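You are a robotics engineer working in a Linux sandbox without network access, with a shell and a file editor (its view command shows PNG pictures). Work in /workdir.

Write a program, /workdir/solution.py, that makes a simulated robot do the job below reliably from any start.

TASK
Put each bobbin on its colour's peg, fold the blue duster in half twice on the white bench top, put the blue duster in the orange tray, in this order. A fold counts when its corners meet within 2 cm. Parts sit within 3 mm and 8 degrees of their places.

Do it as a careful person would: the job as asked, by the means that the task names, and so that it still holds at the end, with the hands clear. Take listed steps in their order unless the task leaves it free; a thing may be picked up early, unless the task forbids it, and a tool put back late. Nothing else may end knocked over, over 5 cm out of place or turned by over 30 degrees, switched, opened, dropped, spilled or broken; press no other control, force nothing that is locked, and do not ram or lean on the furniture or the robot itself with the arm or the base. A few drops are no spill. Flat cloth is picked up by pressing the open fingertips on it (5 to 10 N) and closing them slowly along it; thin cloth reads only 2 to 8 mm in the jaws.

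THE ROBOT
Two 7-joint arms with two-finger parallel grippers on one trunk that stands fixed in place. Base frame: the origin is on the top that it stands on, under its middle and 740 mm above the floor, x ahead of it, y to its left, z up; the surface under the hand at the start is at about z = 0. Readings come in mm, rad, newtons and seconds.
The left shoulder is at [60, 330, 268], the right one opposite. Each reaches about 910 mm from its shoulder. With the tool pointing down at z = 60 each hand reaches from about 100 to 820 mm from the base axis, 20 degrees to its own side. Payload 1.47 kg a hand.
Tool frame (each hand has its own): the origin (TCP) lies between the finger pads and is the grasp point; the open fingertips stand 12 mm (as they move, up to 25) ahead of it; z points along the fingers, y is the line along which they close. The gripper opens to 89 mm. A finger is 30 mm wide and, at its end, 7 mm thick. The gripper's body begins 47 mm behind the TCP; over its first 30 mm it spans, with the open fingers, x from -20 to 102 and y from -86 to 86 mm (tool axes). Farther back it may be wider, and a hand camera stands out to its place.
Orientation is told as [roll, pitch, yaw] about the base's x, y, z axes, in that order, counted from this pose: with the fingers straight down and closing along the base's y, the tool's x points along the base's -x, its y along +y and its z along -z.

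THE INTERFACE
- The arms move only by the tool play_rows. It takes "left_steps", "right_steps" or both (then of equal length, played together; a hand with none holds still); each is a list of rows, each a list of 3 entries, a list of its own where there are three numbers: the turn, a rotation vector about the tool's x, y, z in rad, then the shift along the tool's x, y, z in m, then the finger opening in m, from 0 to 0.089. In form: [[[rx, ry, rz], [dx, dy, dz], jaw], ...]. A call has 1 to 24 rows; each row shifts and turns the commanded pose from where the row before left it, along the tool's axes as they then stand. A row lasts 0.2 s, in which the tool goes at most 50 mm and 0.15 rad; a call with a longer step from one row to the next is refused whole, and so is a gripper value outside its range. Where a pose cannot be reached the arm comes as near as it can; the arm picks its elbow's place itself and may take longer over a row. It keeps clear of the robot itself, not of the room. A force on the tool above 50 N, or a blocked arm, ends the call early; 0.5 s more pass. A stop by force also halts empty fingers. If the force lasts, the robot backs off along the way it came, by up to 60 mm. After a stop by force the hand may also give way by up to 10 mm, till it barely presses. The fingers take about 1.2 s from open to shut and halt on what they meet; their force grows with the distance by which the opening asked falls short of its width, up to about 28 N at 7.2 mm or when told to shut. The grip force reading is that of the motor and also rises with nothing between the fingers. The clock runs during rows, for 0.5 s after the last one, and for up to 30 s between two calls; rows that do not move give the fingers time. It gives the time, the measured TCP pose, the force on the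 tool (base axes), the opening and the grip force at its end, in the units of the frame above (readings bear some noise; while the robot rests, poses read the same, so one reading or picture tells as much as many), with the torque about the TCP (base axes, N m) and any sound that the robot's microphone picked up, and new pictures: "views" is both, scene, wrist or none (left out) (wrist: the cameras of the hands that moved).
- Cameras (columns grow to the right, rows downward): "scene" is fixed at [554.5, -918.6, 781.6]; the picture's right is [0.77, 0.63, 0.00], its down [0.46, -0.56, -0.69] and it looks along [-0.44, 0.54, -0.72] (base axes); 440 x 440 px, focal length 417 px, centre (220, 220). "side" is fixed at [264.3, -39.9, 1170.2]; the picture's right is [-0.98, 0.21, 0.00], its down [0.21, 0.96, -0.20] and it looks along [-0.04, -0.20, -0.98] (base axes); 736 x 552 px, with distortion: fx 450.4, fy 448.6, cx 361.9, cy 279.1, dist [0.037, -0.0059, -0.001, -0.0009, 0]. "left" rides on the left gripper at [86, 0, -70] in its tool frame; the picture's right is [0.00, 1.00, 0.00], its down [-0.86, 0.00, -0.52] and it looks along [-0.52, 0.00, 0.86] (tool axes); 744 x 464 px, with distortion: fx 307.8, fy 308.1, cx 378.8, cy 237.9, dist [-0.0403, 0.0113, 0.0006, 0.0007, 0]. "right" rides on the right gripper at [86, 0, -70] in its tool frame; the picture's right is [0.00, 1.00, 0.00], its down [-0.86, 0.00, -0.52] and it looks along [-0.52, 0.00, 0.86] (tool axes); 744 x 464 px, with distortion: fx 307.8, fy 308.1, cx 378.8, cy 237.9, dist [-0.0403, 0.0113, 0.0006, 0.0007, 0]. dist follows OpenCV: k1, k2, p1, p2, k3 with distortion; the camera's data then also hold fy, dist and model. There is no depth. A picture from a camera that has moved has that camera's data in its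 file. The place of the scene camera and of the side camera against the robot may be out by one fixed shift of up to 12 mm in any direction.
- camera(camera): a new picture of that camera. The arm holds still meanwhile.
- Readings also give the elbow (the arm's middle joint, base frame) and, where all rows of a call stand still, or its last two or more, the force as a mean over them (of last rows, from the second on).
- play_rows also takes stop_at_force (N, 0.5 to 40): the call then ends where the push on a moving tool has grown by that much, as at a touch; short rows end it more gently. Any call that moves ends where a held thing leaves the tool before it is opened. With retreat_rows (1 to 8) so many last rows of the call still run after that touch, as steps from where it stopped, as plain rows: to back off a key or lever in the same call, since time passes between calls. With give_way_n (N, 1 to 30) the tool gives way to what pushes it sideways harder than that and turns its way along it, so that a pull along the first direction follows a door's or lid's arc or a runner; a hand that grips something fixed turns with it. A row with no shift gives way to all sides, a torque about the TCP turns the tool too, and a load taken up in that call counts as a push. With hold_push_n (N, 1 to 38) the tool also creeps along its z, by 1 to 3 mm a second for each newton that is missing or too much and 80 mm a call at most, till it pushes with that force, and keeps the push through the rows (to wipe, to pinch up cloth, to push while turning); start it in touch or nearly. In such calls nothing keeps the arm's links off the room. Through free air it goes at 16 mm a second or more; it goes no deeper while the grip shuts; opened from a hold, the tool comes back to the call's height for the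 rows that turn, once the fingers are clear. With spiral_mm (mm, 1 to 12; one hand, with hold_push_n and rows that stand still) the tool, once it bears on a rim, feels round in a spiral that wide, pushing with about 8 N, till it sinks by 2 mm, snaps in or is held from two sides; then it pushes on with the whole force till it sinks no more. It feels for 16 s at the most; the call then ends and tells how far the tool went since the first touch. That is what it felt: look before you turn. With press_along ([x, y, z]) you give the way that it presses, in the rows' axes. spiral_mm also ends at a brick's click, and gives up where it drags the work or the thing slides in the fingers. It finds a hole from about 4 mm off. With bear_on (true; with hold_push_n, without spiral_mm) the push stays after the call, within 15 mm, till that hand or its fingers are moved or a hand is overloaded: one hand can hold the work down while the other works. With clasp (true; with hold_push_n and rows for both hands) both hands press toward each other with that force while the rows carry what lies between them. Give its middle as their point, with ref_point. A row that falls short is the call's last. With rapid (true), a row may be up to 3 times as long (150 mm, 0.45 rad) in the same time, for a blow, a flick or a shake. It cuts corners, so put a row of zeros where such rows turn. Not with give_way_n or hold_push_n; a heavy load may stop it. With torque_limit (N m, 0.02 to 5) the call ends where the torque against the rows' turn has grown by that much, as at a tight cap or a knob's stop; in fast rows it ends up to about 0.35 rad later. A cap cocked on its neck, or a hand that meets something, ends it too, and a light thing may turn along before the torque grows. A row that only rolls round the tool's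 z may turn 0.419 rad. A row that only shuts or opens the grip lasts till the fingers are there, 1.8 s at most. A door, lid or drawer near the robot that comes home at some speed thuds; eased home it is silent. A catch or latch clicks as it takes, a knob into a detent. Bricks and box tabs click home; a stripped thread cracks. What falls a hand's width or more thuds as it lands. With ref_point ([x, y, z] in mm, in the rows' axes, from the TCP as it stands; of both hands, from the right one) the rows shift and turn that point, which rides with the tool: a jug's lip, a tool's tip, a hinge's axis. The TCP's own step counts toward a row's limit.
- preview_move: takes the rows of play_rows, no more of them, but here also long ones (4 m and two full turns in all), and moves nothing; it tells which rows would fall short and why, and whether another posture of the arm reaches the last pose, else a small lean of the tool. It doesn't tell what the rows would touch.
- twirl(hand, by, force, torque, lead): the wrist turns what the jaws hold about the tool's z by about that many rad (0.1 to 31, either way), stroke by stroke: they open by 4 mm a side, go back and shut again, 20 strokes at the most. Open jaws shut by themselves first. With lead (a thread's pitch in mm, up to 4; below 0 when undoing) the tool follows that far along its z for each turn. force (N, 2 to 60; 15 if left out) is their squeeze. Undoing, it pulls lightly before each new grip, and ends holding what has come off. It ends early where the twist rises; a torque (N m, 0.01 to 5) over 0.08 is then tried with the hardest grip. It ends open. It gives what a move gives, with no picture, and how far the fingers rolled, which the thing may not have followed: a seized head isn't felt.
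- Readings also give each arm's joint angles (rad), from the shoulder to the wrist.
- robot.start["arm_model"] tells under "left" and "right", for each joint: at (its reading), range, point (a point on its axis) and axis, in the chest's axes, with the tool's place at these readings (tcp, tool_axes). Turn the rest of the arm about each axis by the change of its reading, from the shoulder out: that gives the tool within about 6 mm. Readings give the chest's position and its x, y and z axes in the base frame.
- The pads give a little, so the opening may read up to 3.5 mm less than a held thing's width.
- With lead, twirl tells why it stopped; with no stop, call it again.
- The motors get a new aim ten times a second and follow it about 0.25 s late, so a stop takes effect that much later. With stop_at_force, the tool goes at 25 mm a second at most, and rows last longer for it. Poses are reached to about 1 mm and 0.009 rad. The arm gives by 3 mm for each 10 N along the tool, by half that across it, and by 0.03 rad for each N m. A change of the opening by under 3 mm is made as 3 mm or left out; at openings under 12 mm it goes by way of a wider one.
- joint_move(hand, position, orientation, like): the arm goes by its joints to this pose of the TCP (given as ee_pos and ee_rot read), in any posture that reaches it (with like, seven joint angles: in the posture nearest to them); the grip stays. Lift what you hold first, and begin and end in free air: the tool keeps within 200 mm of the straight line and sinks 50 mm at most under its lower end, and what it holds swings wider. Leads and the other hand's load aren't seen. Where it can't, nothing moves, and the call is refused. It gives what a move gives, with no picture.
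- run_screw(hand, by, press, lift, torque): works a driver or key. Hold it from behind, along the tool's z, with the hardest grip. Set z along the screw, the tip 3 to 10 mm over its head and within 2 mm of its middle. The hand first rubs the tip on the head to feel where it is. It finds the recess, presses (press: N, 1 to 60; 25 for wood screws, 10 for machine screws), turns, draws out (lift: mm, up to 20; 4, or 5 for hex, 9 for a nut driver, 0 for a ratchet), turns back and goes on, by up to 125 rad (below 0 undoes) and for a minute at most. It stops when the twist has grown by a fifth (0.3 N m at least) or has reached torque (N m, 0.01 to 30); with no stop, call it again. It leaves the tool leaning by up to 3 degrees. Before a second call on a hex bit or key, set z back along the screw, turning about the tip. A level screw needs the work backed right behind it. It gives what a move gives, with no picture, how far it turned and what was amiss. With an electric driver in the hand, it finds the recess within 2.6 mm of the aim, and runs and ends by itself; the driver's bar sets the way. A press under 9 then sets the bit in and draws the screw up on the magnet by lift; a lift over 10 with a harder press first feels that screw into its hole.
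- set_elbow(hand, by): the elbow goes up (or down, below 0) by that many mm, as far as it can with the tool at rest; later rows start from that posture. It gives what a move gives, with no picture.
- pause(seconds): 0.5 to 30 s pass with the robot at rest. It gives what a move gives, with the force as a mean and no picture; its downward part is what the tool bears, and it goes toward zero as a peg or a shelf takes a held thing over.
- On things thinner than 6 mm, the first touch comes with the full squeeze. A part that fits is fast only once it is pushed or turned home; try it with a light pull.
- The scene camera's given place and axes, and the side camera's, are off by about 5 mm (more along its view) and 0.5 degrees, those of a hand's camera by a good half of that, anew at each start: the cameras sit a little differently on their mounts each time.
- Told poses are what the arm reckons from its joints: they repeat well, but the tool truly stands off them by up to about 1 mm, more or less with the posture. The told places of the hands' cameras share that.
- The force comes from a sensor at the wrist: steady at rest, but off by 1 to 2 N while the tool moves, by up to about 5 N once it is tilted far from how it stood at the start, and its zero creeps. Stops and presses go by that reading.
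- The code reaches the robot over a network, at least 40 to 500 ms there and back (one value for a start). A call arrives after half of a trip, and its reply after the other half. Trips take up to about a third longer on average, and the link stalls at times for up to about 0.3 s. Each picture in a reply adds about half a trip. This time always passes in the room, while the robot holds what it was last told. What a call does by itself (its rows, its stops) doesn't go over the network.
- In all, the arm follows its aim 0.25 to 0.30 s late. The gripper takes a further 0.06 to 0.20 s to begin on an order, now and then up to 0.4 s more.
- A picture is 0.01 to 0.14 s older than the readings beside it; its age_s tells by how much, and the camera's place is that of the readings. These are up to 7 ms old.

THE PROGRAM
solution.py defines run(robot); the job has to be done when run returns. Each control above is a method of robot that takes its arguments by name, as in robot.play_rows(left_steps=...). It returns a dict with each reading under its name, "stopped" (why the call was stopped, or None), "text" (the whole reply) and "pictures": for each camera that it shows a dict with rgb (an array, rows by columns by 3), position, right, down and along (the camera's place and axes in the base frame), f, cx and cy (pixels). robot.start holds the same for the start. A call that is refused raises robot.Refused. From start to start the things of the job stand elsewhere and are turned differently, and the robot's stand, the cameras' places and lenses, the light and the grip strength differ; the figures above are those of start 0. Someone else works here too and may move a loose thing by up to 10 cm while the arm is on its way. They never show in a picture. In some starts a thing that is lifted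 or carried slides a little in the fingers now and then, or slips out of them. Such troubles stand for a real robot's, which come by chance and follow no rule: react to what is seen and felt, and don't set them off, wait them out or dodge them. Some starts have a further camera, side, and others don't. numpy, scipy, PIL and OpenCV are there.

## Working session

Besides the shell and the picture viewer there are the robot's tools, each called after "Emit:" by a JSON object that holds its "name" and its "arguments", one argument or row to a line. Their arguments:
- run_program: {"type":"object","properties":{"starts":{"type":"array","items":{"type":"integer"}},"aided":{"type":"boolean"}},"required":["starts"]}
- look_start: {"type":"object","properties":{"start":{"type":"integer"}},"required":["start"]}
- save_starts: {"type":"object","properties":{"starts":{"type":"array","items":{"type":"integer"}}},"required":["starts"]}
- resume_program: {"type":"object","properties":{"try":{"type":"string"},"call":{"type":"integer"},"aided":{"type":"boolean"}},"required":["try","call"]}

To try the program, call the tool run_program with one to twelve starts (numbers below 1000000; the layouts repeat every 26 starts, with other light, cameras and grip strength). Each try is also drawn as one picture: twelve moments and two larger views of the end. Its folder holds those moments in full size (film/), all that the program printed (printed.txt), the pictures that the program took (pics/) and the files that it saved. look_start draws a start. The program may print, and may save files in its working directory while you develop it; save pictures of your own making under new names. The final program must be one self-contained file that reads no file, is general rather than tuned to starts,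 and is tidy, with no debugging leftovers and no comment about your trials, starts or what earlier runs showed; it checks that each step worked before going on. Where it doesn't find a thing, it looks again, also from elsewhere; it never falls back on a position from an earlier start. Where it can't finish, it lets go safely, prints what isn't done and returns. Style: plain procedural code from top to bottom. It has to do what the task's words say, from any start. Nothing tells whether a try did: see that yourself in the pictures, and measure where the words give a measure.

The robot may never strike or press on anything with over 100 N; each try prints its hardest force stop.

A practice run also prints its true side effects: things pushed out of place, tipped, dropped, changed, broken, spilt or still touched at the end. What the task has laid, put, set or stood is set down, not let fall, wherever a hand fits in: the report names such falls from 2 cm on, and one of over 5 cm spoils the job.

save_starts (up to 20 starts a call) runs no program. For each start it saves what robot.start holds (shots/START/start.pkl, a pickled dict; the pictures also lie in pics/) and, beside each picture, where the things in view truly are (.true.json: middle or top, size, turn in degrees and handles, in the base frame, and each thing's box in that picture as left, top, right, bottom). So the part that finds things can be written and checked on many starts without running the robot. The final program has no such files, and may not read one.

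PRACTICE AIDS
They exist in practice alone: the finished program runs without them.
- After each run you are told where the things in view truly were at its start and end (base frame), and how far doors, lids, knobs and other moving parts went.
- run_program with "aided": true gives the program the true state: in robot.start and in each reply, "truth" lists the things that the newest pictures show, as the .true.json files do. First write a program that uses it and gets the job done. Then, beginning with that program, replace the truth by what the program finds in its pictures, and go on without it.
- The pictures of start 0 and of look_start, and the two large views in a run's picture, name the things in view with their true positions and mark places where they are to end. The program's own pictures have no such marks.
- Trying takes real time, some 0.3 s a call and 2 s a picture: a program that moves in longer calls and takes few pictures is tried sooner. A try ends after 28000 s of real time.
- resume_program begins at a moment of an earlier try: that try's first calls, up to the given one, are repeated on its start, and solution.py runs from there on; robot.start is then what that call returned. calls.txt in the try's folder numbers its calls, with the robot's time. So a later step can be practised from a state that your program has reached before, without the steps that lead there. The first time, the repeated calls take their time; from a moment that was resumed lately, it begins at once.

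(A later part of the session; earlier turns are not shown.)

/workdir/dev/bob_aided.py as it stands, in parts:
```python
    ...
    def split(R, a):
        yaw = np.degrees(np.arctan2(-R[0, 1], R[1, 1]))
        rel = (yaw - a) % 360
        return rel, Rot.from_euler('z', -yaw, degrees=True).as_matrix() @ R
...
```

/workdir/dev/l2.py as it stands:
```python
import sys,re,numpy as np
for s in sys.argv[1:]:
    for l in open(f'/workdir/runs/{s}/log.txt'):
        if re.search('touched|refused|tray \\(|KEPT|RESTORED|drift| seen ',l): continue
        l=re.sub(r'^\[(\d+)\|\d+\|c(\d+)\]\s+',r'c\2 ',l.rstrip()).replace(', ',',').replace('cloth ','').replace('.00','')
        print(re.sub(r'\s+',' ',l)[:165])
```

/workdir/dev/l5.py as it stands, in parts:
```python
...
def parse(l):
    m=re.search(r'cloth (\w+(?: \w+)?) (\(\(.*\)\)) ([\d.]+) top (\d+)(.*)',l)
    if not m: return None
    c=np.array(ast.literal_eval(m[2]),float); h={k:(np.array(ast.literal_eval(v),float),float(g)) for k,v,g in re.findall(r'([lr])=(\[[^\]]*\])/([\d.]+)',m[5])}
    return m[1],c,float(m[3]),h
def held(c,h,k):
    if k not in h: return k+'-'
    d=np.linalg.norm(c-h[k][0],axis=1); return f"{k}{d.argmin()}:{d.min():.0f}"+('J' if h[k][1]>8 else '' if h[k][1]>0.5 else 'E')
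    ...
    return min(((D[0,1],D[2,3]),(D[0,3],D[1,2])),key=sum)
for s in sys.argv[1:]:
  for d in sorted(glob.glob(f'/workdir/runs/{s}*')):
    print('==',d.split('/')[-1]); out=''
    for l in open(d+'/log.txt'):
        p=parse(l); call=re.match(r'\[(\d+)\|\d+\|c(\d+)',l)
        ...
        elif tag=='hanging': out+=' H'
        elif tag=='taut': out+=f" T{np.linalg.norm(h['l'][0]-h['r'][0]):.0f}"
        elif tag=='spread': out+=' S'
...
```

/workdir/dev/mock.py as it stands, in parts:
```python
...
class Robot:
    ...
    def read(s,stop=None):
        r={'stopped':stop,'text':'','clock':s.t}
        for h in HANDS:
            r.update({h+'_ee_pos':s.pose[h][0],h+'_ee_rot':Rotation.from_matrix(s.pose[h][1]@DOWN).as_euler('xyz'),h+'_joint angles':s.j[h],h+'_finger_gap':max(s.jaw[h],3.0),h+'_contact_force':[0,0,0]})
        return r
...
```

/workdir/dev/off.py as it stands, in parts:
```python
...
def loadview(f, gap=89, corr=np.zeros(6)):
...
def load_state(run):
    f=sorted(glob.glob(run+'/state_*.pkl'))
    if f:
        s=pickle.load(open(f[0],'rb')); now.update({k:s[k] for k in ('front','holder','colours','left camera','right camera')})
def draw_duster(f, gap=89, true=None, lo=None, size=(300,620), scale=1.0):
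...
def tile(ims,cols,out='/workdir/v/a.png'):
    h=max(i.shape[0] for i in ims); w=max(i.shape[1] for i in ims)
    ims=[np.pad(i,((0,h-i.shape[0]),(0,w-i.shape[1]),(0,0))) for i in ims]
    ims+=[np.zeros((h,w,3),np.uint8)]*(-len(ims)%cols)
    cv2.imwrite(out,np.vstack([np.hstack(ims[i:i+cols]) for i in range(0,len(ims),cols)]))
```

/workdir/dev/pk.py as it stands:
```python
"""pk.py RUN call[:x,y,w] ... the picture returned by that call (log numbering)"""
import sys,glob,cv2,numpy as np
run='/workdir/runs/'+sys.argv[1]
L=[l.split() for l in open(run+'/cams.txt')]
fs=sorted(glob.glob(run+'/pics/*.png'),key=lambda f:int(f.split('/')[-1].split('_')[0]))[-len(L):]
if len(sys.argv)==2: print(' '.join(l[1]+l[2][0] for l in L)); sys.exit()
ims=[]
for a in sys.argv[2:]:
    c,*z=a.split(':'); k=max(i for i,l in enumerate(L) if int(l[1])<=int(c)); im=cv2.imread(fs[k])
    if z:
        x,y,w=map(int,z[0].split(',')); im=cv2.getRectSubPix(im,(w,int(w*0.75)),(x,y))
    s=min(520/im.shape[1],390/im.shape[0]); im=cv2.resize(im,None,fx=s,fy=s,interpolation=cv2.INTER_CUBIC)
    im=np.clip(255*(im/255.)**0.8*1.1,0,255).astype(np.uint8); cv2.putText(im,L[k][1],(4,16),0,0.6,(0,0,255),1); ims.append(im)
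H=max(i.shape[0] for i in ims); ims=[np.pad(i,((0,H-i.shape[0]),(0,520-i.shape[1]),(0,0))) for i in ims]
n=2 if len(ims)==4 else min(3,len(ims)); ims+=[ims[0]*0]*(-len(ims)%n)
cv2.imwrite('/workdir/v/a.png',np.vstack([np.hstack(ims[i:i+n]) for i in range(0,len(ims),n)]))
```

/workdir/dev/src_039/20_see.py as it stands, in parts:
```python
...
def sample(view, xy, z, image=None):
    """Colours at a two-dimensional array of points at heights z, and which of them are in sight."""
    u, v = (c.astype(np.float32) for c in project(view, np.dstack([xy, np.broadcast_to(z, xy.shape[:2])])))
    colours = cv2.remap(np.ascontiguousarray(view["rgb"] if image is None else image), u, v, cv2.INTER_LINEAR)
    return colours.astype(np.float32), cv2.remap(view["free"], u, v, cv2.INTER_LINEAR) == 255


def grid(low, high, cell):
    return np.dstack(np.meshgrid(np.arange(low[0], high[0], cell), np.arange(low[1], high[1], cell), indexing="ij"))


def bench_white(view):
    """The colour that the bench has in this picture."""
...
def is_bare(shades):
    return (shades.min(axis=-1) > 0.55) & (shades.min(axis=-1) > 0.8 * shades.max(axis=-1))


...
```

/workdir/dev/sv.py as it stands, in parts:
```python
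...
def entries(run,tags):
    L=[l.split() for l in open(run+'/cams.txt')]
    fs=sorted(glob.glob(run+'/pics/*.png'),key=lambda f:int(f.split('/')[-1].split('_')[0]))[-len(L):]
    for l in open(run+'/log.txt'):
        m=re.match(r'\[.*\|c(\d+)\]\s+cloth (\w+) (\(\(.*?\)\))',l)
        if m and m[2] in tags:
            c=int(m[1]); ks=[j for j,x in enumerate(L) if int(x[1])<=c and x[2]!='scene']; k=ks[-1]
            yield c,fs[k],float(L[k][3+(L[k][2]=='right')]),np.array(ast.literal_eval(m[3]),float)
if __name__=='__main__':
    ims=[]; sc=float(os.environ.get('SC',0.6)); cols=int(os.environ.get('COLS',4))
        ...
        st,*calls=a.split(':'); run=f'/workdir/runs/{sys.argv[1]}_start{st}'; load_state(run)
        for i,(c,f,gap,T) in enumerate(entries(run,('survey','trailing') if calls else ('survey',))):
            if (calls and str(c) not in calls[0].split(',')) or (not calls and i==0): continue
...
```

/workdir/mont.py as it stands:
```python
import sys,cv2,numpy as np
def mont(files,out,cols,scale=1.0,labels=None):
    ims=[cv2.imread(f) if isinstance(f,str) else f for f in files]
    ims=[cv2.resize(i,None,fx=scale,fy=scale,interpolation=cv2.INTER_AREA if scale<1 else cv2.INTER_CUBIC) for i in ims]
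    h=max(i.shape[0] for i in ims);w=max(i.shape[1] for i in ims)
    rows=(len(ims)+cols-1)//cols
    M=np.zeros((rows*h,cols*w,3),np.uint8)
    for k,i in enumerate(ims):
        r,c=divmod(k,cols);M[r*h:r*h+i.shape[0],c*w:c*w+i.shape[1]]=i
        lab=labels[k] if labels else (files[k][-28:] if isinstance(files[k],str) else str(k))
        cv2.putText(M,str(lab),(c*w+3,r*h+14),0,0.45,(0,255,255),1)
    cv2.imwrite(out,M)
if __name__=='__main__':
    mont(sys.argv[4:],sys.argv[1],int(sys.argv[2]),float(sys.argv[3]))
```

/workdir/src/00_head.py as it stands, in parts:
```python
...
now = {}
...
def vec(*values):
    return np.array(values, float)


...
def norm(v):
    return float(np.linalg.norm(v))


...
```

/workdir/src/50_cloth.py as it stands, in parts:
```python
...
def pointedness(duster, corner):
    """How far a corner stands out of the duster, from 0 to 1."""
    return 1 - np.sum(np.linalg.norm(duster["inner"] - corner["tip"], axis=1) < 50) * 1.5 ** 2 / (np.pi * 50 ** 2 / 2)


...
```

```bash
cd /workdir && sed -n '140,307p' src/20_see.py | sed -n '1,45p'; sed -n '20,260p' src/30_bobbins.py
```

```text
    evenness = np.sqrt(np.maximum(ring_mean(light * light, 8, 16, cell) - flange ** 2, 0))
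    bore = flange - ring_mean(light, 0, 3.2, cell)
    score = ring_mean(colour_fit(shades, colour) * seen, 7, 17, cell) ** 2 * np.clip(bore - 1.5 * evenness, 0, 0.5)
    for hand in HANDS:
        score[np.linalg.norm(xy - foot(hand), axis=2) < 80] = 0
    for _ in range(3):
        best = np.unravel_index(score.argmax(), score.shape)
        if score[best] < 0.04:
            break
        centre, bore_share = fit_circle(view, xy[best], BORE_RADIUS, top, (3.0, 2.0))
        centre, share = fit_circle(view, centre, BOBBIN_RADIUS, top, (2.5, 1.5))
        if share + bore_share > 1.0 and share > 0.3 and norm(centre - xy[best]) < 4:
            return centre, float(score[best]) * (share + bore_share)
        score[np.linalg.norm(xy - xy[best], axis=2) < 15] = 0
    return None


def lying_scores(view, colour, poses, level):
    """How well a bobbin on its side fits the picture at each of the poses (x, y, turn of its axis)."""
    middle = np.column_stack([poses[:, :2], np.full(len(poses), level + BOBBIN_RADIUS)])
    axis = np.column_stack([toward(poses[:, 2]).T, np.zeros(len(poses))])
    side = np.cross(axis, view["place"] - middle)
    side /= np.linalg.norm(side, axis=1, keepdims=True)
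    facing = np.cross(side, axis)

    def share(name, lengths, radius, angles):
        points = np.stack([middle + s * axis + radius * (toward(a)[0] * facing + toward(a)[1] * side)
                           for s in lengths for a in angles], axis=1)
        colours, seen = sample(view, points[..., :2], points[..., 2])
        return (colour_fit(balanced(view, colours), name) * seen).mean(axis=1)

    flanges = [share(colour, [s], BOBBIN_RADIUS, (-60, -30, 0, 30, 60)) for s in (-21.5, 21.5)]
    winding = share("copper", (-17, -9, 0, 9, 17), WINDING_RADIUS, (-55, -25, 0, 25, 55))
    beyond = share("copper", (-12, 0, 12), WINDING_RADIUS + 2, (-90, 90)) + share("copper", (-22, 22), BOBBIN_RADIUS, (-40, 0, 40))
    return winding * (1 - beyond / 2) * np.sqrt(flanges[0] * flanges[1])


def see_lying_bobbin(view, colour, low, high, standing):
    """Pose (x, y, turn of its axis) of a bobbin on its side within a box; None if there is none."""
    xy = grid(np.asarray(low) - 15, np.asarray(high) + 15, 3.0)
    colours, seen = sample(view, xy, 25.0)
    copper = colour_fit(balanced(view, colours), "copper") * seen
    blobs = ring_mean(copper, 0, 14, 3.0) - ring_mean(copper, 32, 40, 3.0)
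    for spot, radius in standing:
        blobs[np.linalg.norm(xy - spot, axis=2) < radius + 6] = 0
            return


def lookouts(hand):
    """Views of the bench from high up, from one place after another."""
    rise(hand, 110)
    for azimuth, reach, height, pitch in ((20, 380, 380, 12), (75, 380, 380, 12), (-35, 380, 380, 12),
                                          (-65, 380, 330, 0), (0, 300, 280, -5), (50, 450, 280, 5), (100, 300, 300, 0)):
        azimuth *= side_of(hand)
        if travel(hand, at(foot(hand) + reach * toward(azimuth), height), pointing(azimuth + 180, pitch)):
            yield look(hand)


def look_at(hand, xy, distance, turn=0.0, aside=0.0):
    """A view of a place on the bench, with the camera turned from its outer side by about that much; or None."""
    for lean, twist in itertools.product((0.0, 15.0, 30.0), (1.0, 0.6)):
        yaw = heading(xy - foot(hand)) + 180 + turn * twist
        axes = pointing(yaw, 22 - lean)
        sight = unit(axes @ vec(-0.39, 0, 0.92))
        place = at(xy + aside * across(toward(yaw)), 0) - distance * sight - axes @ vec(86, 0, -70)
        place[2] = max(place[2], HOVER)
        if travel(hand, place, axes):
            return look(hand)
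    return None


def survey():
    """Finds the bench's front edge and the holder, and picks the hand for the bobbins."""
    for hand in HANDS:
        park(hand)
    for hand in HANDS[::-1]:
        views = []
        for view in lookouts(hand):
            views.append(view)
            front, length = max((bench_edge(v, 0, 1, (300, -900), (750, 900)) for v in views), key=lambda e: e[1])
            view["holder"] = search_holder(view, foot(hand) - (200, 520), foot(hand) + (420, 520), cell=4.0)
            pose, colours, score = max((v["holder"] for v in views), key=lambda h: h[2])
            trace("survey", hand, front, length, view["holder"])
            if len(views) >= 3 and length > 250 and score > 0.5:
                now.update({"front": front - 8, "holder": pose, "colours": colours, "survey": views})
                return min(HANDS, key=lambda h: norm(foot(h) - pose[:2]))
        park(hand)
    raise GiveUp("the bobbin holder is not in sight")


def track_holder(view):
    """Brings the holder's pose up to date from a view; tells whether it was seen."""
    pose, count = fit_holder(view, now["holder"], (3.0, 1.5))
    if count < 110:
        rough, _, score = search_holder(view, now["holder"][:2] - 130, now["holder"][:2] + 130, now["colours"], now["seated"])
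        other, other_count = fit_holder(view, rough)
        if score > 0.3 and other_count > count + 10:
            pose, count = other, other_count
    trace("holder", pose, count)
    if count >= 60:
        now["holder"] = vec(*pose[:2], now["holder"][2] + wrap(pose[2] - now["holder"][2]))
    return count >= 60


def find_holder(hand):
    views = (look_at(hand, now["holder"][:2], distance) for distance in (280, 380))
    if not any(view and track_holder(view) for view in itertools.chain(views, lookouts(hand))):
        raise GiveUp("the bobbin holder is lost from sight")


def calibrate_on_holder(hand):
    """Measures how the hand's camera sits on its mount."""
    for _ in range(3):
        views, poses = [], []
        for distance, turn, aside in ((260, -85, 40), (200, 0, 0), (260, 85, 40)):
            view = look_at(hand, now["holder"][:2], distance, turn, aside)
            if view and track_holder(view):
                views.append(view)
                poses.append(now["holder"])
        if len(views) > 1 and np.ptp(poses, axis=0).max() < 16:
            correction, pose, spread = calibrate(views, poses)
            trace("calibration", correction, pose, spread)
            if spread < 1.2:
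                now[hand + " camera"], now["holder"] = correction, pose
                return
        find_holder(hand)


# ---------------------------------------------------------------- bobbins

def peg_of(colour):
    return peg_places(now["holder"])[now["colours"].index(colour)]


def loose_bobbin(view, colour, low, high):
    """The foot (x, y, z) of an upright bobbin on the bench or the holder's plate, with its score; or None."""
    found = []
    for level in (0.0, PLATE_TOP):
        seen = see_bobbin(view, colour, low, high, level + BOBBIN_HEIGHT)
        if seen and level_at(seen[0]) == level and seen[1] > (0.38 if on_holder(seen[0], 25) else 0.1):
            found.append((at(seen[0], level), seen[1]))
    return max(found, key=lambda f: f[1], default=None)


def bobbin_anywhere(views, colour):
    found = (loose_bobbin(view, colour, (-200, -900), (now["front"], 900)) for view in views)
    return max((f for f in found if f), key=lambda f: f[1], default=(None,))[0]


def obstacles_for(colour):
    loose = [(spot[:2], BOBBIN_RADIUS) for c, spot in now["spots"].items() if c != colour and spot is not None]
    return loose + [(peg_of(c), BOBBIN_RADIUS if c in now["seated"] else BORE_RADIUS) for c in COLOURS]


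def finger_room(xy, axes, obstacles):
    """Room beside the open fingers, and under the camera if that hangs low, at a grip on a bobbin."""
    parts = [xy + side * 38 * axes[:2, 1] for side in (-1, 1)]
    if (axes @ vec(102, 0, -47))[2] < 12:
        parts.append(xy + (axes @ vec(95, 0, -55))[:2])
    return min([norm(part - spot) - radius for part in parts for spot, radius in obstacles] + [32.0])


def hover_posture(hand, place, axes):
    """A posture at hover height from which the hand can sink to a pose; or None."""
    other = other_balls(hand)
    low = posture(hand, place, axes, other)
    high = None if low is None else inverse(hand, at(place, HOVER), axes, low)
    return high if high is not None and clearance(hand, high, other) > 8 else None


def approaches(hand, spot, pitch, obstacles=()):
    """Tool poses and hover postures for taking or setting an upright bobbin, the best first."""
    outward = heading(spot[:2] - foot(hand)) + 180
    merits = {turn: finger_room(spot[:2], pointing(outward + turn, pitch), obstacles) for turn in range(-150, 151, 15)}
    for turn in sorted(merits, key=lambda t: 0.06 * abs(t) - merits[t]):
        place, axes = spot + GRIP_HEIGHT * UP, pointing(outward + turn, pitch)
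        joints = hover_posture(hand, place, axes) if merits[turn] > 12 else None
        if joints is not None:
            yield place, axes, joints


def hover_over(hand, choices):
    """Goes over the first of the poses to which the hand can then sink."""
    for place, axes, joints in itertools.islice(choices, 4):
        if travel(hand, at(place, HOVER), axes, joints, HOVER - 10) and reachable(hand, [(place, axes, None)]):
            return True
        if now["reading"]["stopped"] and gap_of(hand) < 30:
            break
    return False


def holds_bobbin(hand):
    return 33 < gap_of(hand) < 44 and now[hand + " jaw"] == 0


def low_way(hand, colour):
    """Marks that take a gripped bobbin toward its peg just over the bench, as far as the way is free."""
    start, axes, obstacles = place_of(hand) + SKIM * UP, axes_of(hand), obstacles_for(colour)
    ways = []
    for aside in (0, 20, -20, 40, -40, 60, -60):
        direction, joints, end = toward(heading(peg_of(colour) - start[:2]) + aside), joints_of(hand), start
        for place in start + np.arange(12, 500, 12)[:, None] * at(direction, 0):
            joints = inverse(hand, place, axes, joints)
            lifted = None if joints is None else inverse(hand, at(place, HOVER), axes, joints)
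            if (lifted is None or not unfolded(lifted) or clearance(hand, joints) < 15 or on_holder(place[:2], 45)
                    or room_at(place[:2]) < 30 or finger_room(place[:2], axes, obstacles) < 16
                    or min(norm(place[:2] - spot) - radius for spot, radius in obstacles) < BOBBIN_RADIUS + 12):
                break
            end = min(end, place, key=lambda p: norm(p[:2] - peg_of(colour)))
        ways.append([(start, axes, None), (end, axes, None)])
    return min(ways, key=lambda way: norm(way[-1][0][:2] - peg_of(colour)))


def grip_and_lift(hand, place, axes, colour=None):
    """Sinks round a bobbin, grips it and comes up again; one bound for its peg stays low while it can. Tells whether it is held."""
    if not go(hand, place, axes, 60.0, stop_at_force=10):
        go(hand, jaw=0.0)
    if holds_bobbin(hand) and colour:
        way = low_way(hand, colour)
        trace("skim", way[0][0], way[1][0], norm(way[1][0][:2] - peg_of(colour)))
        move({hand: way}, step=20.0, least=2)
        now["spots"][colour] = at(place_of(hand), level_at(place_of(hand)[:2]))
    if not holds_bobbin(hand):
        go(hand, jaw=60.0)
    go(hand, at(place_of(hand), HOVER), axes, step=20.0)
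    trace("lifted", gap_of(hand))
    return holds_bobbin(hand)


def take_bobbin(hand, colour):
    """From the hover, looks at an upright bobbin twice on the way down and takes it. Tells whether it is held."""
    axes = axes_of(hand)
    for tolerance in (14.0, 4.0):
        spot = now["spots"][colour]
        seen = loose_bobbin(look(hand), colour, spot[:2] - 15, spot[:2] + 15)
        trace("take", colour, spot, seen)
        if seen is None or norm(seen[0] - spot) > tolerance:
            rise(hand, HOVER + 60)
            seen = loose_bobbin(look(hand), colour, spot[:2] - 150, spot[:2] + 150)
            now["spots"][colour] = seen[0] if seen and seen[1] > 0.45 else None
            return False
        now["spots"][colour] = seen[0]
        if tolerance > 5:
            go(hand, seen[0] + (BOBBIN_HEIGHT + 34) * UP, axes, 60.0)
    return grip_and_lift(hand, now["spots"][colour] + GRIP_HEIGHT * UP, axes, colour)


def release_bobbin(hand, opening=53.0):
    go(hand, jaw=opening)
    rise(hand, HOVER)


def seat_bobbin(hand, colour, pitch):
    """Carries the held bobbin to its peg and lowers it to the plate. Tells whether it got down."""
    for _ in range(4):
        if not holds_bobbin(hand) or not hover_over(hand, approaches(hand, at(peg_of(colour), PLATE_TOP), pitch)):
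            return False
        planned, axes = peg_of(colour), axes_of(hand)
        if not track_holder(look(hand)):
            find_holder(hand)
        elif norm(peg_of(colour) - planned) < 12 and holds_bobbin(hand):
            aimed = peg_of(colour)
            go(hand, at(aimed, PEG_TOP + GRIP_HEIGHT + 18), axes)
            if track_holder(look(hand)) and norm(peg_of(colour) - aimed) < 3 and holds_bobbin(hand):
                seat = at(peg_of(colour), PLATE_TOP + GRIP_HEIGHT)
                truth_log("over peg", colour)
                move({hand: [(seat + (PEG_TOP - PLATE_TOP + 12) * UP, axes, None), (seat - 2 * UP, axes, None)]},
                     step=5.0, stop_at_force=8)
                trace("lowered", place_of(hand) - seat, now["reading"][hand + "_contact_force"])
                if 15 < place_of(hand)[2] - seat[2] < PEG_TOP - PLATE_TOP + 3 and holds_bobbin(hand):
                    go(hand, least=3, hold_push_n=8, spiral_mm=5, press_along=(axes.T @ -UP).tolist())
                    trace("spiral", place_of(hand) - seat)
                short = place_of(hand)[2] - seat[2]
                if short < 15 and holds_bobbin(hand):
                    return True
                if short > PEG_TOP - PLATE_TOP - 8:
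                    rise(hand, HOVER)
                    return False
            rise(hand, HOVER)
    return False


def free_spots(hand, colour):
    """Bare places within easy reach of a hand, the roomiest first."""
    xy = grid((100, -800), (now["front"], 800), 25.0).reshape(-1, 2)
    room = np.min([room_at(xy)] + [np.linalg.norm(xy - spot, axis=1) - radius for spot, radius in obstacles_for(colour)], axis=0)
```

```bash
cd /workdir && python3 dev/pk.py 040_start108 5 7 10 96
```

```text
(no output)
```

View /workdir/v/a.png

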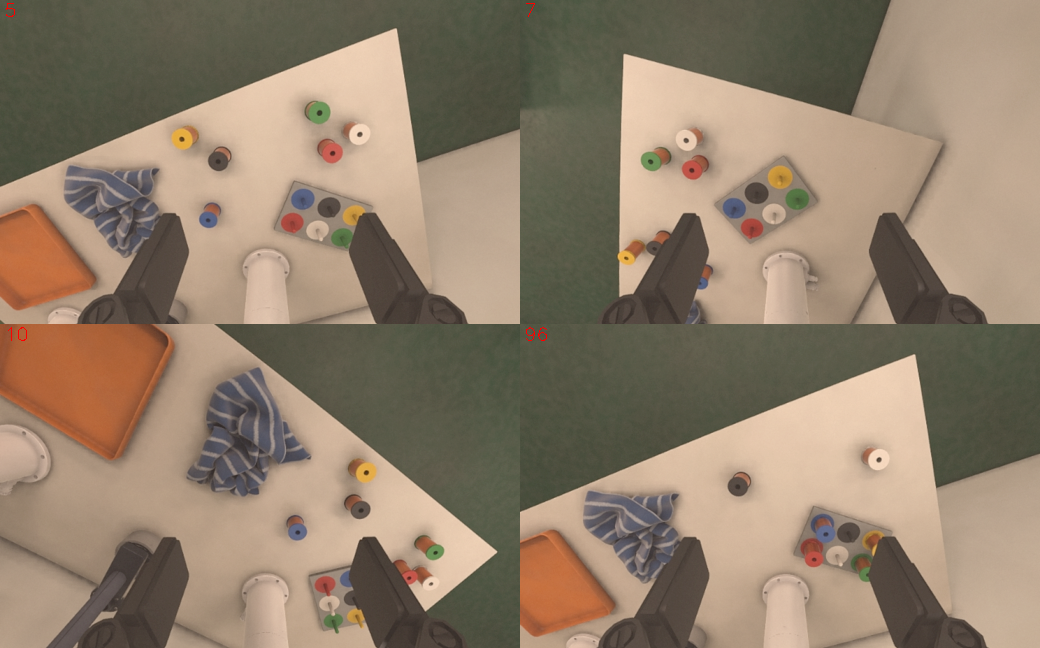

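```bash
cd /workdir && cat > dev/t43.py <<'EOF'
exec(open('/workdir/dev/off.py').read())
def new_white(view):
    colours, seen = sample(view, grid((-150, -900), (now["front"] - 20, 700), 12.0), 0)
    colours = colours[seen]
    if len(colours) < 20: return vec(150,150,150)
    lightness = colours.min(axis=1)
    cast = np.median(colours[lightness >= np.percentile(lightness, 85)], axis=0)
    return np.median(colours[is_bare(colours / np.maximum(cast, 1))], axis=0)
np.set_printoptions(precision=2)
for run in sorted(glob.glob('/workdir/runs/040_*')):
    load_state(run); R=[]
    for f in sorted(glob.glob(run+'/pics/*right.png')+glob.glob(run+'/pics/*left.png')):
        v=loadview(f); a,b=bench_white(v),new_white(v); R.append([*a,*b,b.mean()/a.mean(),np.ptp(b/a)])
    R=np.array(R); print(run[-3:],len(R),np.median(R[:,:6],axis=0).round(),'gain',np.percentile(R[:,6],[0,50,100]),'tint',np.percentile(R[:,7],[50,95,100]))
EOF
python3 dev/t43.py
cat > dev/l6.py <<'EOF'
import sys,re,glob,ast,numpy as np
exec(open('/workdir/dev/l5.py').read().split('for s in sys.argv')[0])
for d in sorted(glob.glob('/workdir/runs/035*')+glob.glob('/workdir/runs/040*')):
    out=None
    for l in open(d+'/log.txt'):
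        p=parse(l)
        if ' seen ' in l: seen=ast.literal_eval(l[l.index('(('):].strip()) if '((' in l else ()
        if not p: continue
        tag,c,op,h=p
        if tag=='pinched right' and out is None: first=held(c,h,'r')+f'/{h["r"][1]}'
        if tag=='hanging': out=f"{d[-12:]} {first} low {h['r'][0][2]-c[:,2].min():.0f}"; n=0
        elif out and tag=='trailing' and n==0:
            n=1; seen=seen if isinstance(seen[0][0],tuple) else (seen,)
            t=max(seen,key=lambda s:s[0][1]); out+=f" len {np.linalg.norm(c[:,:2]-h['r'][0][:2],axis=1).max():.0f} seen {np.linalg.norm(np.array(t[0])-h['r'][0][:2]):.0f} {t[1]}"
        elif out and tag.startswith('pinched'): out+=' '+held(c,h,tag[8])+f'/{h[tag[8]][1]}' if tag[8] in h else ''
        elif out and tag=='taut': out+=f" T{np.linalg.norm(h['l'][0]-h['r'][0]):.0f}"
        elif out and tag=='survey': print(out,'->',op); out=None
EOF
python3 dev/l6.py
```

```text
104 107 [136. 132. 120. 141. 136. 123.] gain [1.   1.02 1.31] tint [0.01 0.04 0.22]
106 103 [139. 142. 138. 144. 147. 144.] gain [1.   1.02 1.2 ] tint [0.01 0.02 0.03]
108 172 [ 88.  78.  77. 154. 128. 106.] gain [0.79 1.54 2.16] tint [0.35 0.58 0.62]
109 104 [125. 126. 118. 129. 130. 122.] gain [1.   1.02 1.13] tint [0.01 0.02 0.18]
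111 92 [140. 135. 126. 145. 141. 131.] gain [1.   1.02 1.12] tint [0.01 0.03 0.04]
113 85 [149. 144. 136. 153. 150. 142.] gain [1.   1.02 1.15] tint [0.01 0.01 0.02]
117 107 [126. 129. 122. 130. 134. 127.] gain [0.92 1.01 1.22] tint [0.01 0.02 0.12]
119 95 [134. 128. 116. 143. 135. 122.] gain [1.   1.03 1.42] tint [0.01 0.04 0.21]
121 80 [124. 127. 116. 127. 130. 120.] gain [1.   1.02 1.09] tint [0.01 0.02 0.02]
124 143 [129. 134. 126. 131. 136. 127.] gain [0.99 1.01 1.07] tint [0.01 0.01 0.02]
126 84 [141. 137. 126. 146. 142. 129.] gain [1.   1.02 1.29] tint [0.01 0.04 0.19]
128 96 [130. 134. 128. 134. 138. 131.] gain [1.   1.03 1.33] tint [0.01 0.02 0.03]
/035_start26 r0:75J/12.1 low 405 len 372 seen 368 0.02 l1:29/3.2 T408 r2:33/3.2 T290 -> 0.66
/035_start26 r1:1/2.3 low 494 len 394 seen 414 0.01 l3:24/2.3 T482 r2:13/3.2 T306 -> 0.71
/035_start26 r3:28/2.3 low 450 len 353 seen 393 0.9 l1:18/2.3 T438 r0:3/2.9 T264 -> 0.73
/035_start28 r3:37/3.2 low 424 len 382 seen 385 0.0 l1:12/4.8 T440 r0:0/2.1 T333 -> 0.73
/035_start28 r1:123/5.3 low 151 len 155 seen 198 0.93 -> 0.25
/035_start28 r0:131/2.3 low 406 len 303 seen 304 0.89 l2:38/2.3 T336 r0:102/3.2 T353 -> 0.24
/035_start28 r1:18/4.4 low 309 len 215 seen 212 0.11 l0:41/3.9 T205 r1:25/3.2 T241 -> 0.27
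/035_start30 r3:11/3.2 low 477 len 402 seen 422 0.53 l1:6/3.2 T463 r0:1/2.3 T336 -> 0.7
/035_start30 r1:16/3.2 low 497 len 455 seen 455 0.91 l3:5/2.3 T488 r0:4/2.3 T340 -> 0.79
/035_start30 r3:1/2.3 low 492 len 399 seen 419 0.09 l1:22/2.9 T487 r0:38/2.3 T325 -> 0.66
/035_start31 r3:24/3.6 low 470 len 433 seen 437 0.79 l1:4/2.3 T485 r0:3/2.1 T316 -> 0.71
/035_start31 r0:15/3.6 low 311 len 144 seen 188 0.17 -> 0.25
/035_start31 r2:49/3.6 low 161 len 92 seen 201 0.26 l1:92/3.1 T196 r2:53/3.1 T290 -> 0.38
/035_start31 r0:20/3.9 low 369 len 316 seen 313 0.01 l2:9/2.3 T367 r1:23/2.9 T352 -> 0.77
/035_start33 r2:30/4.1 low 412 len 353 seen 355 0.26 l0:16/4.4 T417 r3:32/3.3 T329 -> 0.33
/035_start33 r2:11/3.0 low 489 len 444 seen 445 0.08 l0:33/1.9 T488 r1:2/4.1 T316 -> 0.37
/035_start33 r0:16/3.7 low 510 len 464 seen 461 0.02 l2:7/4.1 T490 r1:5/4.4 T301 -> 0.36
/035_start33 r2:19/5.2 low 469 len 406 seen 400 0.59 l0:41E/0.0 l0:37/4.1 T458 r1:10/3.0 T337 -> 0.64
/035_start33 r1:113J/11.1 low 386 len 331 seen 326 0.24 l2:17/3.0 T373 r0:95/4.1 T355 -> 0.37
/035_start35 r1:27/2.1 low 454 len 336 seen 337 0.97 l3:8/2.9 T467 r2:2/2.1 T344 -> 0.79
/035_start35 r0:127/3.1 low 396 len 330 seen 331 0.49 l0:6/2.9 T389 -> 0.4
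/035_start35 r0:21/6.5 low 376 len 330 seen 208 0.93 l2:24/2.1 T369 r1:8/2.9 T341 -> 0.78
/035_start35 r1:10/3.1 low 488 len 449 seen 453 0.18 l3:12/2.9 T487 r2:5/2.1 T316 -> 0.68
/035_start37 r3:28/3.4 low 448 len 401 seen 402 0.9 l1:1/2.3 T457 r0:53E/0.0 r2:43E/0.0 r0:52E/0.0 -> 0.42
/035_start37 r2:49/1.9 low 405 len 289 seen 297 0.86 l0:45/4.9 T323 r3:15/4.2 T250 -> 0.28
/035_start37 r0:11/3.4 low 392 len 351 seen 365 0.01 l2:7/4.2 T403 r0:58/1.9 T353 -> 0.35
/035_start37 r2:33/5.3 low 448 len 396 seen 401 0.42 l0:29/1.9 T443 r2:14/4.6 T354 -> 0.28
/035_start37 r2:5/8.0 low 418 len 396 seen 128 0.36 -> 0.31
/035_start37 r0:22/1.9 low 489 len 412 seen 411 0.39 l2:5/4.9 T466 r3:15/2.7 T346 -> 0.6
/035_start40 r2:87/3.6 low 387 len 303 seen 306 0.62 l0:27/3.6 T377 r3:30/0.9 T203 -> 0.27
/035_start40 r0:18/4.5 low 484 len 412 seen 415 0.01 l2:34E/0.0 l2:27/2.7 T470 r1:1/3.3 T334 -> 0.7
/035_start40 r1:2/2.4 low 475 len 404 seen 247 0.65 l3:16/3.3 T485 r2:1/2.1 T322 -> 0.74
/035_start40 r2:5J/11.7 low 496 len 444 seen 467 0.01 l0:31/4.5 T487 r3:38/3.6 T239 -> 0.29
/035_start43 r1:26/4.1 low 445 len 340 seen 341 0.95 l3:2/2.7 T455 r2:4/1.9 T342 -> 0.77
/035_start43 r3:2/2.7 low 501 len 418 seen 416 0.03 l1:7/3.2 T487 -> 0.67
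/035_start43 r1:30/3.2 low 458 len 382 seen 384 0.32 l3:16/3.2 T468 r0:40/2.7 T248 -> 0.68
/035_start47 r3:3/3.2 low 480 len 442 seen 446 0.99 l1:3/2.6 T487 r0:3/2.6 T338 -> 0.77
/035_start47 r1:18/4.8 low 313 len 123 seen 200 0.45 -> 0.26
/035_start47 r0:5/3.2 low 352 len 218 seen 335 0.0 l2:85/5.8 T366 r0:23/4.5 T352 -> 0.37
/035_start47 r3:56/4.8 low 319 len 294 seen 182 0.95 -> 0.28
/035_start47 r3:23/4.8 low 383 len 270 seen 279 0.65 l2:17/2.9 T336 r0:42/3.8 T354 -> 0.37
/035_start67 r3:20/3.1 low 469 len 438 seen 436 0.9 l1:4/2.4 T486 r0:4/2.4 T338 -> 0.77
/035_start76 r1:17/2.8 low 456 len 375 seen 375 0.97 l3:4/2.4 T454 r2:1/2.0 T338 -> 0.72
040_start104 r3:76/6.3 low 427 len 386 seen 387 0.0 -> 0.48
040_start104 r3:15/4.3 low 470 len 423 seen 425 0.74 l1:6/2.3 T483 r2:3/2.0 T345 -> 0.79
040_start104 r3:145/2.3 low 394 len 319 seen 328 0.04 l0:22/5.0 T355 r2:31/4.3 T291 -> 0.36
040_start106 r3:42/2.7 low 418 len 350 seen 368 0.5 l1:18/3.1 T423 r0:1/2.1 T284 -> 0.74
040_start106 r2:31/2.7 low 321 len 210 seen 272 0.13 l3:38/3.1 T295 r2:60/3.1 T267 -> 0.26
040_start106 r0:8/3.1 low 422 len 390 seen 382 0.01 l2:24/7.1 T452 r1:14/3.1 T312 -> 0.7
040_start109 r3:22/3.7 low 478 len 430 seen 430 0.46 l1:1/2.5 T487 r2:11/2.5 T314 -> 0.58
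040_start109 r0:13/3.1 low 334 len 185 seen 293 0.03 l3:134/2.8 T357 r1:97/3.1 T323 -> 0.26
040_start109 r0:7/2.5 low 336 len 303 seen 316 0.16 l3:31/2.8 T346 -> 0.39
040_start111 r2:41/3.5 low 415 len 357 seen 360 0.66 l0:9/2.7 T406 r3:15/2.4 T330 -> 0.55
040_start111 r1:1/2.4 low 499 len 450 seen 467 0.04 l3:13/2.7 T487 r0:17/2.4 T323 -> 0.75
040_start111 r2:1/2.4 low 474 len 416 seen 440 0.68 l0:43/4.1 T485 r1:24J/11.6 T273 -> 0.72
040_start111 r0:46/3.2 low 438 len 376 seen 381 0.68 l2:20/2.7 T449 r3:25/3.2 T328 -> 0.78
040_start113 r1:25/2.1 low 442 len 334 seen 336 0.68 l3:8/2.9 T341 r1:57/6.0 T337 -> 0.38
040_start113 r2:33/3.1 low 403 len 317 seen 315 0.0 l2:21/2.9 T348 r1:37/2.9 T333 -> 0.58
040_start113 r2:3/3.6 low 383 len 315 seen 316 0.13 l0:22/2.3 T386 r2:79/2.9 T354 -> 0.35
040_start113 r2:41/3.1 low 464 len 418 seen 418 0.36 l0:14/3.6 T473 -> 0.33
040_start117 r3:7/2.9 low 478 len 472 seen 469 0.9 l1:4/2.4 T488 r0:1/1.9 T349 -> 0.79
040_start117 r0:133/6.7 low 388 len 294 seen 287 0.78 l3:15/2.9 T364 r0:7/2.4 T330 -> 0.68
040_start119 r3:22/2.8 low 454 len 431 seen 433 0.75 l1:3/2.4 T488 r0:2/2.0 T340 -> 0.76
040_start119 r1:183/2.8 low 262 len 220 seen 216 0.33 l0:9/3.2 T249 r2:11/6.0 T318 -> 0.37
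040_start119 r0:11/3.2 low 482 len 407 seen 380 0.01 l2:21J/8.4 T488 r3:22/3.2 T321 -> 0.7
040_start121 r1:23/4.0 low 442 len 355 seen 365 0.01 l3:17/3.2 T437 r1:55/6.8 T354 -> 0.29
040_start121 r0:47/4.0 low 309 len 171 seen 189 0.58 l2:30/3.6 T161 r3:62/8.0 T233 -> 0.24
040_start121 r3:101/2.4 low 366 len 318 seen 280 0.8 l2:73/2.4 T288 r0:72/3.2 T245 -> 0.19
040_start124 r3:15/2.3 low 522 len 486 seen 488 0.91 l1:9/3.6 T488 r2:6/2.0 T351 -> 0.83
040_start124 r0:1/2.0 low 501 len 439 seen 444 0.41 l2:35/3.6 T488 r1:16/2.9 T305 -> 0.53
040_start126 r3:25/3.6 low 498 len 460 seen 462 0.95 l1:2/2.8 T486 r0:2/2.0 T344 -> 0.79
040_start128 r1:4/7.6 low 453 len 351 seen 352 0.01 l3:23/2.8 T395 r2:1/2.0 T328 -> 0.43
040_start128 r1:5/4.0 low 469 len 332 seen 377 0.96 l3:17/3.2 T415 r2:1/2.0 T351 -> 0.56
040_start128 r1:9/3.2 low 495 len 421 seen 421 0.79 l3:3/2.4 T488 r0:51/3.2 T352 -> 0.59
040_start128 r2:1/2.0 low 519 len 464 seen 466 0.03 l0:6/2.0 T487 r2:69/2.8 T354 -> 0.43
```

```bash
cd /workdir && python3 dev/l2.py 040_start104 | awk '{n=substr($1,2)+0} n>=152 && n<=229' | cut -c1-170; python3 dev/l2.py 040_start109 | awk '{n=substr($1,2)+0} n>=150 && n<=212' | cut -c1-170; SC=0.55 python3 dev/sv.py 040 104:170,171,172,173,174,175,176,177,178,179,180,181,182,183,184,185,186,187,188,189,190,191,192,193,194,195,196,207
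```

```text
c152 survey ((223,-225,1),(145,-143,1),(313,-187,1),(335,-334,1)) 0.29 top 62
c155 corner right [ 247.6 -331.3] 0 None
c162 pinched right ((221,-226,1),(145,-144,1),(313,-187,1),(308,-350,8)) 0.29 top 61 r=[264,-289,21]/6.3
c165 hanging ((316,-68,323),(224,-12,112),(360,-80,188),(332,-105,536)) 0.12 top 573 r=[301,-49,539]/5.9
c170 trailing ((337,-560,1),(141,-236,14),(357,-377,1),(336,-642,30)) 0.46 top 57 r=[305,-585,23]/5.9
c174 corner left [ 133.2 -237.5] 0 None
c176 trailing ((337,-560,1),(141,-236,14),(357,-377,1),(336,-642,30)) 0.46 top 57 l=[382,-149,326]/60.1 r=[305,-585,23]/5.9
c180 corner left [ 137. -240.6] 0 None
c182 trailing ((337,-560,1),(141,-236,14),(357,-377,1),(336,-642,30)) 0.46 top 57 l=[382,-150,325]/60.1 r=[305,-585,23]/5.9
c186 corner left [ 132.6 -237. ] 0 None
c207 survey ((337,-561,1),(141,-236,14),(357,-377,1),(334,-654,1)) 0.48 top 49
c210 corner right [ 273.9 -651.3] 0 None
c229 survey ((337,-561,1),(141,-236,14),(357,-377,1),(334,-654,1)) 0.48 top 49
c150 hanging ((241,23,202),(342,53,62),(357,-54,275),(341,-6,557)) 0.12 top 557 r=[354,-2,540]/3.7
c155 trailing ((206,-246,1),(295,-110,1),(350,-374,1),(340,-537,42)) 0.46 top 46 r=[352,-536,23]/3.7
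c158 corner left [ 291.9 -110. ] 0.46 ([ 292.3 -108.7],0.73,(90,120),(87.42,8.31,2.93))
c165 pinched left ((203,-233,1),(293,-131,16),(350,-369,1),(340,-537,42)) 0.47 top 42 l=[294,-132,16]/2.5 r=[352,-536,23]/3.7
c167 stretched 243.13 False (0.40,-3.30,-0.20) (-0.10,3.90,-0.30)
c168 taut ((397,-230,140),(443,12,384),(488,-269,205),(431,-474,404)) 0.37 top 405 l=[443,12,385]/2.5 r=[442,-475,384]/3.7
c175 trailing ((383,-271,1),(268,-40,23),(413,-312,11),(280,-522,14)) 0.49 top 44 l=[268,-41,23]/2.5 r=[432,-291,324]/60.1
c178 corner right [ 414.6 -310.5] 0.27 ([ 415.9 -313.3],0,(82.50,36),(78.09,35.85,3.11))
c185 pinched right ((400,-275,1),(268,-40,23),(402,-315,16),(276,-524,9)) 0.48 top 44 l=[268,-41,23]/2.5 r=[395,-308,21]/2.5
c187 stretched 151.93 True (0.30,-2.80,0) (0.50,3.50,0)
c188 taut ((428,-121,57),(443,-54,384),(430,-387,324),(430,-459,136)) 0.17 top 405 l=[442,-54,385]/2.5 r=[443,-368,383]/1.9
c193 spread ((446,-136,1),(224,-57,24),(191,-376,5),(309,-433,1)) 0.56 top 51 l=[223,-58,24]/2.5 r=[222,-365,26]/1.9
c212 survey ((446,-136,1),(246,-43,1),(186,-379,3),(311,-435,1)) 0.58 top 47 l=[380,446,374]/59.5
c212 pair 3.98 (([ 445.5 -135.8],1),([ 277.6 -483. ],0)) (120.42,167.19)
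```

```bash
cd /workdir && cat > dev/t44.py <<'EOF'
exec(open('/workdir/dev/sv.py').read().split("if __name__")[0])
ims=[]
for run in sorted(glob.glob('/workdir/runs/040_*')+glob.glob('/workdir/runs/035_*')):
    load_state(run)
    for c,f,gap,T in entries(run,('survey',)):
        im,d=draw_duster(f,gap,T,size=(300,340),scale=0.75); im[:14]=255; cv2.putText(im,run[-12:],(2,11),0,0.4,(0,0,255),1); ims.append(im)
        R=sorted(d['corners'],key=lambda k:-pointedness(d,k)-0.3*k['score'])[:3]
        print(run[-12:],[(f"p{pointedness(d,k):.2f} s{k['score']:.2f} c{np.linalg.norm(T[:,:2]-k['tip'],axis=1).argmin()}:{np.linalg.norm(T[:,:2]-k['tip'],axis=1).min():.0f}") for k in R])
        break
tile(ims,6)
EOF
python3 dev/t44.py
```

```text
/035_start26 ['p0.47 s0.50 c3:3', 'p0.43 s0.27 c2:95', 'p0.41 s0.23 c1:46']
/035_start28 ['p0.62 s0.41 c3:2', 'p0.60 s0.25 c3:42', 'p0.45 s0.72 c1:39']
/035_start30 ['p0.71 s0.10 c3:4', 'p0.69 s0.10 c1:50', 'p0.56 s0.43 c2:77']
/035_start31 ['p0.58 s0.38 c3:1', 'p0.54 s0.26 c1:65', 'p0.42 s0.19 c2:96']
/035_start33 ['p0.69 s0.01 c1:46', 'p0.58 s0.00 c2:67', 'p0.47 s0.21 c3:36']
/035_start35 ['p0.65 s0.01 c1:57', 'p0.58 s0.00 c3:32', 'p0.51 s0.15 c1:53']
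/035_start37 ['p0.72 s0.03 c3:6', 'p0.56 s0.42 c1:43', 'p0.63 s0.00 c1:50']
/035_start40 ['p0.60 s0.47 c3:43', 'p0.62 s0.00 c1:30', 'p0.42 s0.01 c2:106']
/035_start43 ['p0.59 s0.69 c3:64', 'p0.66 s0.24 c1:42', 'p0.49 s0.42 c1:53']
/035_start47 ['p0.50 s0.89 c1:34', 'p0.67 s0.14 c3:5', 'p0.54 s0.02 c2:63']
/035_start67 ['p0.59 s0.15 c3:33', 'p0.42 s0.01 c1:34', 'p0.42 s0.02 c1:54']
/035_start76 ['p0.67 s0.08 c3:7', 'p0.69 s0.00 c1:39', 'p0.47 s0.12 c1:49']
040_start104 ['p0.47 s0.30 c3:2', 'p0.43 s0.24 c2:95', 'p0.49 s0.00 c3:87']
040_start106 ['p0.61 s0.41 c3:3', 'p0.61 s0.15 c3:43', 'p0.46 s0.47 c1:40']
040_start109 ['p0.56 s0.38 c1:66', 'p0.58 s0.28 c3:2', 'p0.42 s0.16 c3:45']
040_start111 ['p0.68 s0.00 c1:44', 'p0.57 s0.01 c2:68', 'p0.46 s0.33 c3:35']
040_start113 ['p0.65 s0.00 c1:56', 'p0.59 s0.00 c3:32', 'p0.43 s0.32 c0:93']
040_start117 ['p0.56 s0.25 c3:34', 'p0.60 s0.04 c3:3', 'p0.38 s0.69 c1:39']
040_start119 ['p0.59 s0.13 c3:33', 'p0.43 s0.06 c1:35', 'p0.41 s0.01 c1:54']
040_start121 ['p0.60 s0.53 c3:64', 'p0.68 s0.06 c1:42', 'p0.34 s0.55 c3:3']
040_start124 ['p0.73 s0.00 c3:4', 'p0.55 s0.33 c2:67', 'p0.33 s0.03 c1:78']
040_start126 ['p0.65 s0.04 c3:1', 'p0.63 s0.00 c1:27', 'p0.49 s0.40 c2:78']
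040_start128 ['p0.70 s0.00 c1:40', 'p0.68 s0.06 c3:5', 'p0.47 s0.50 c1:52']
```

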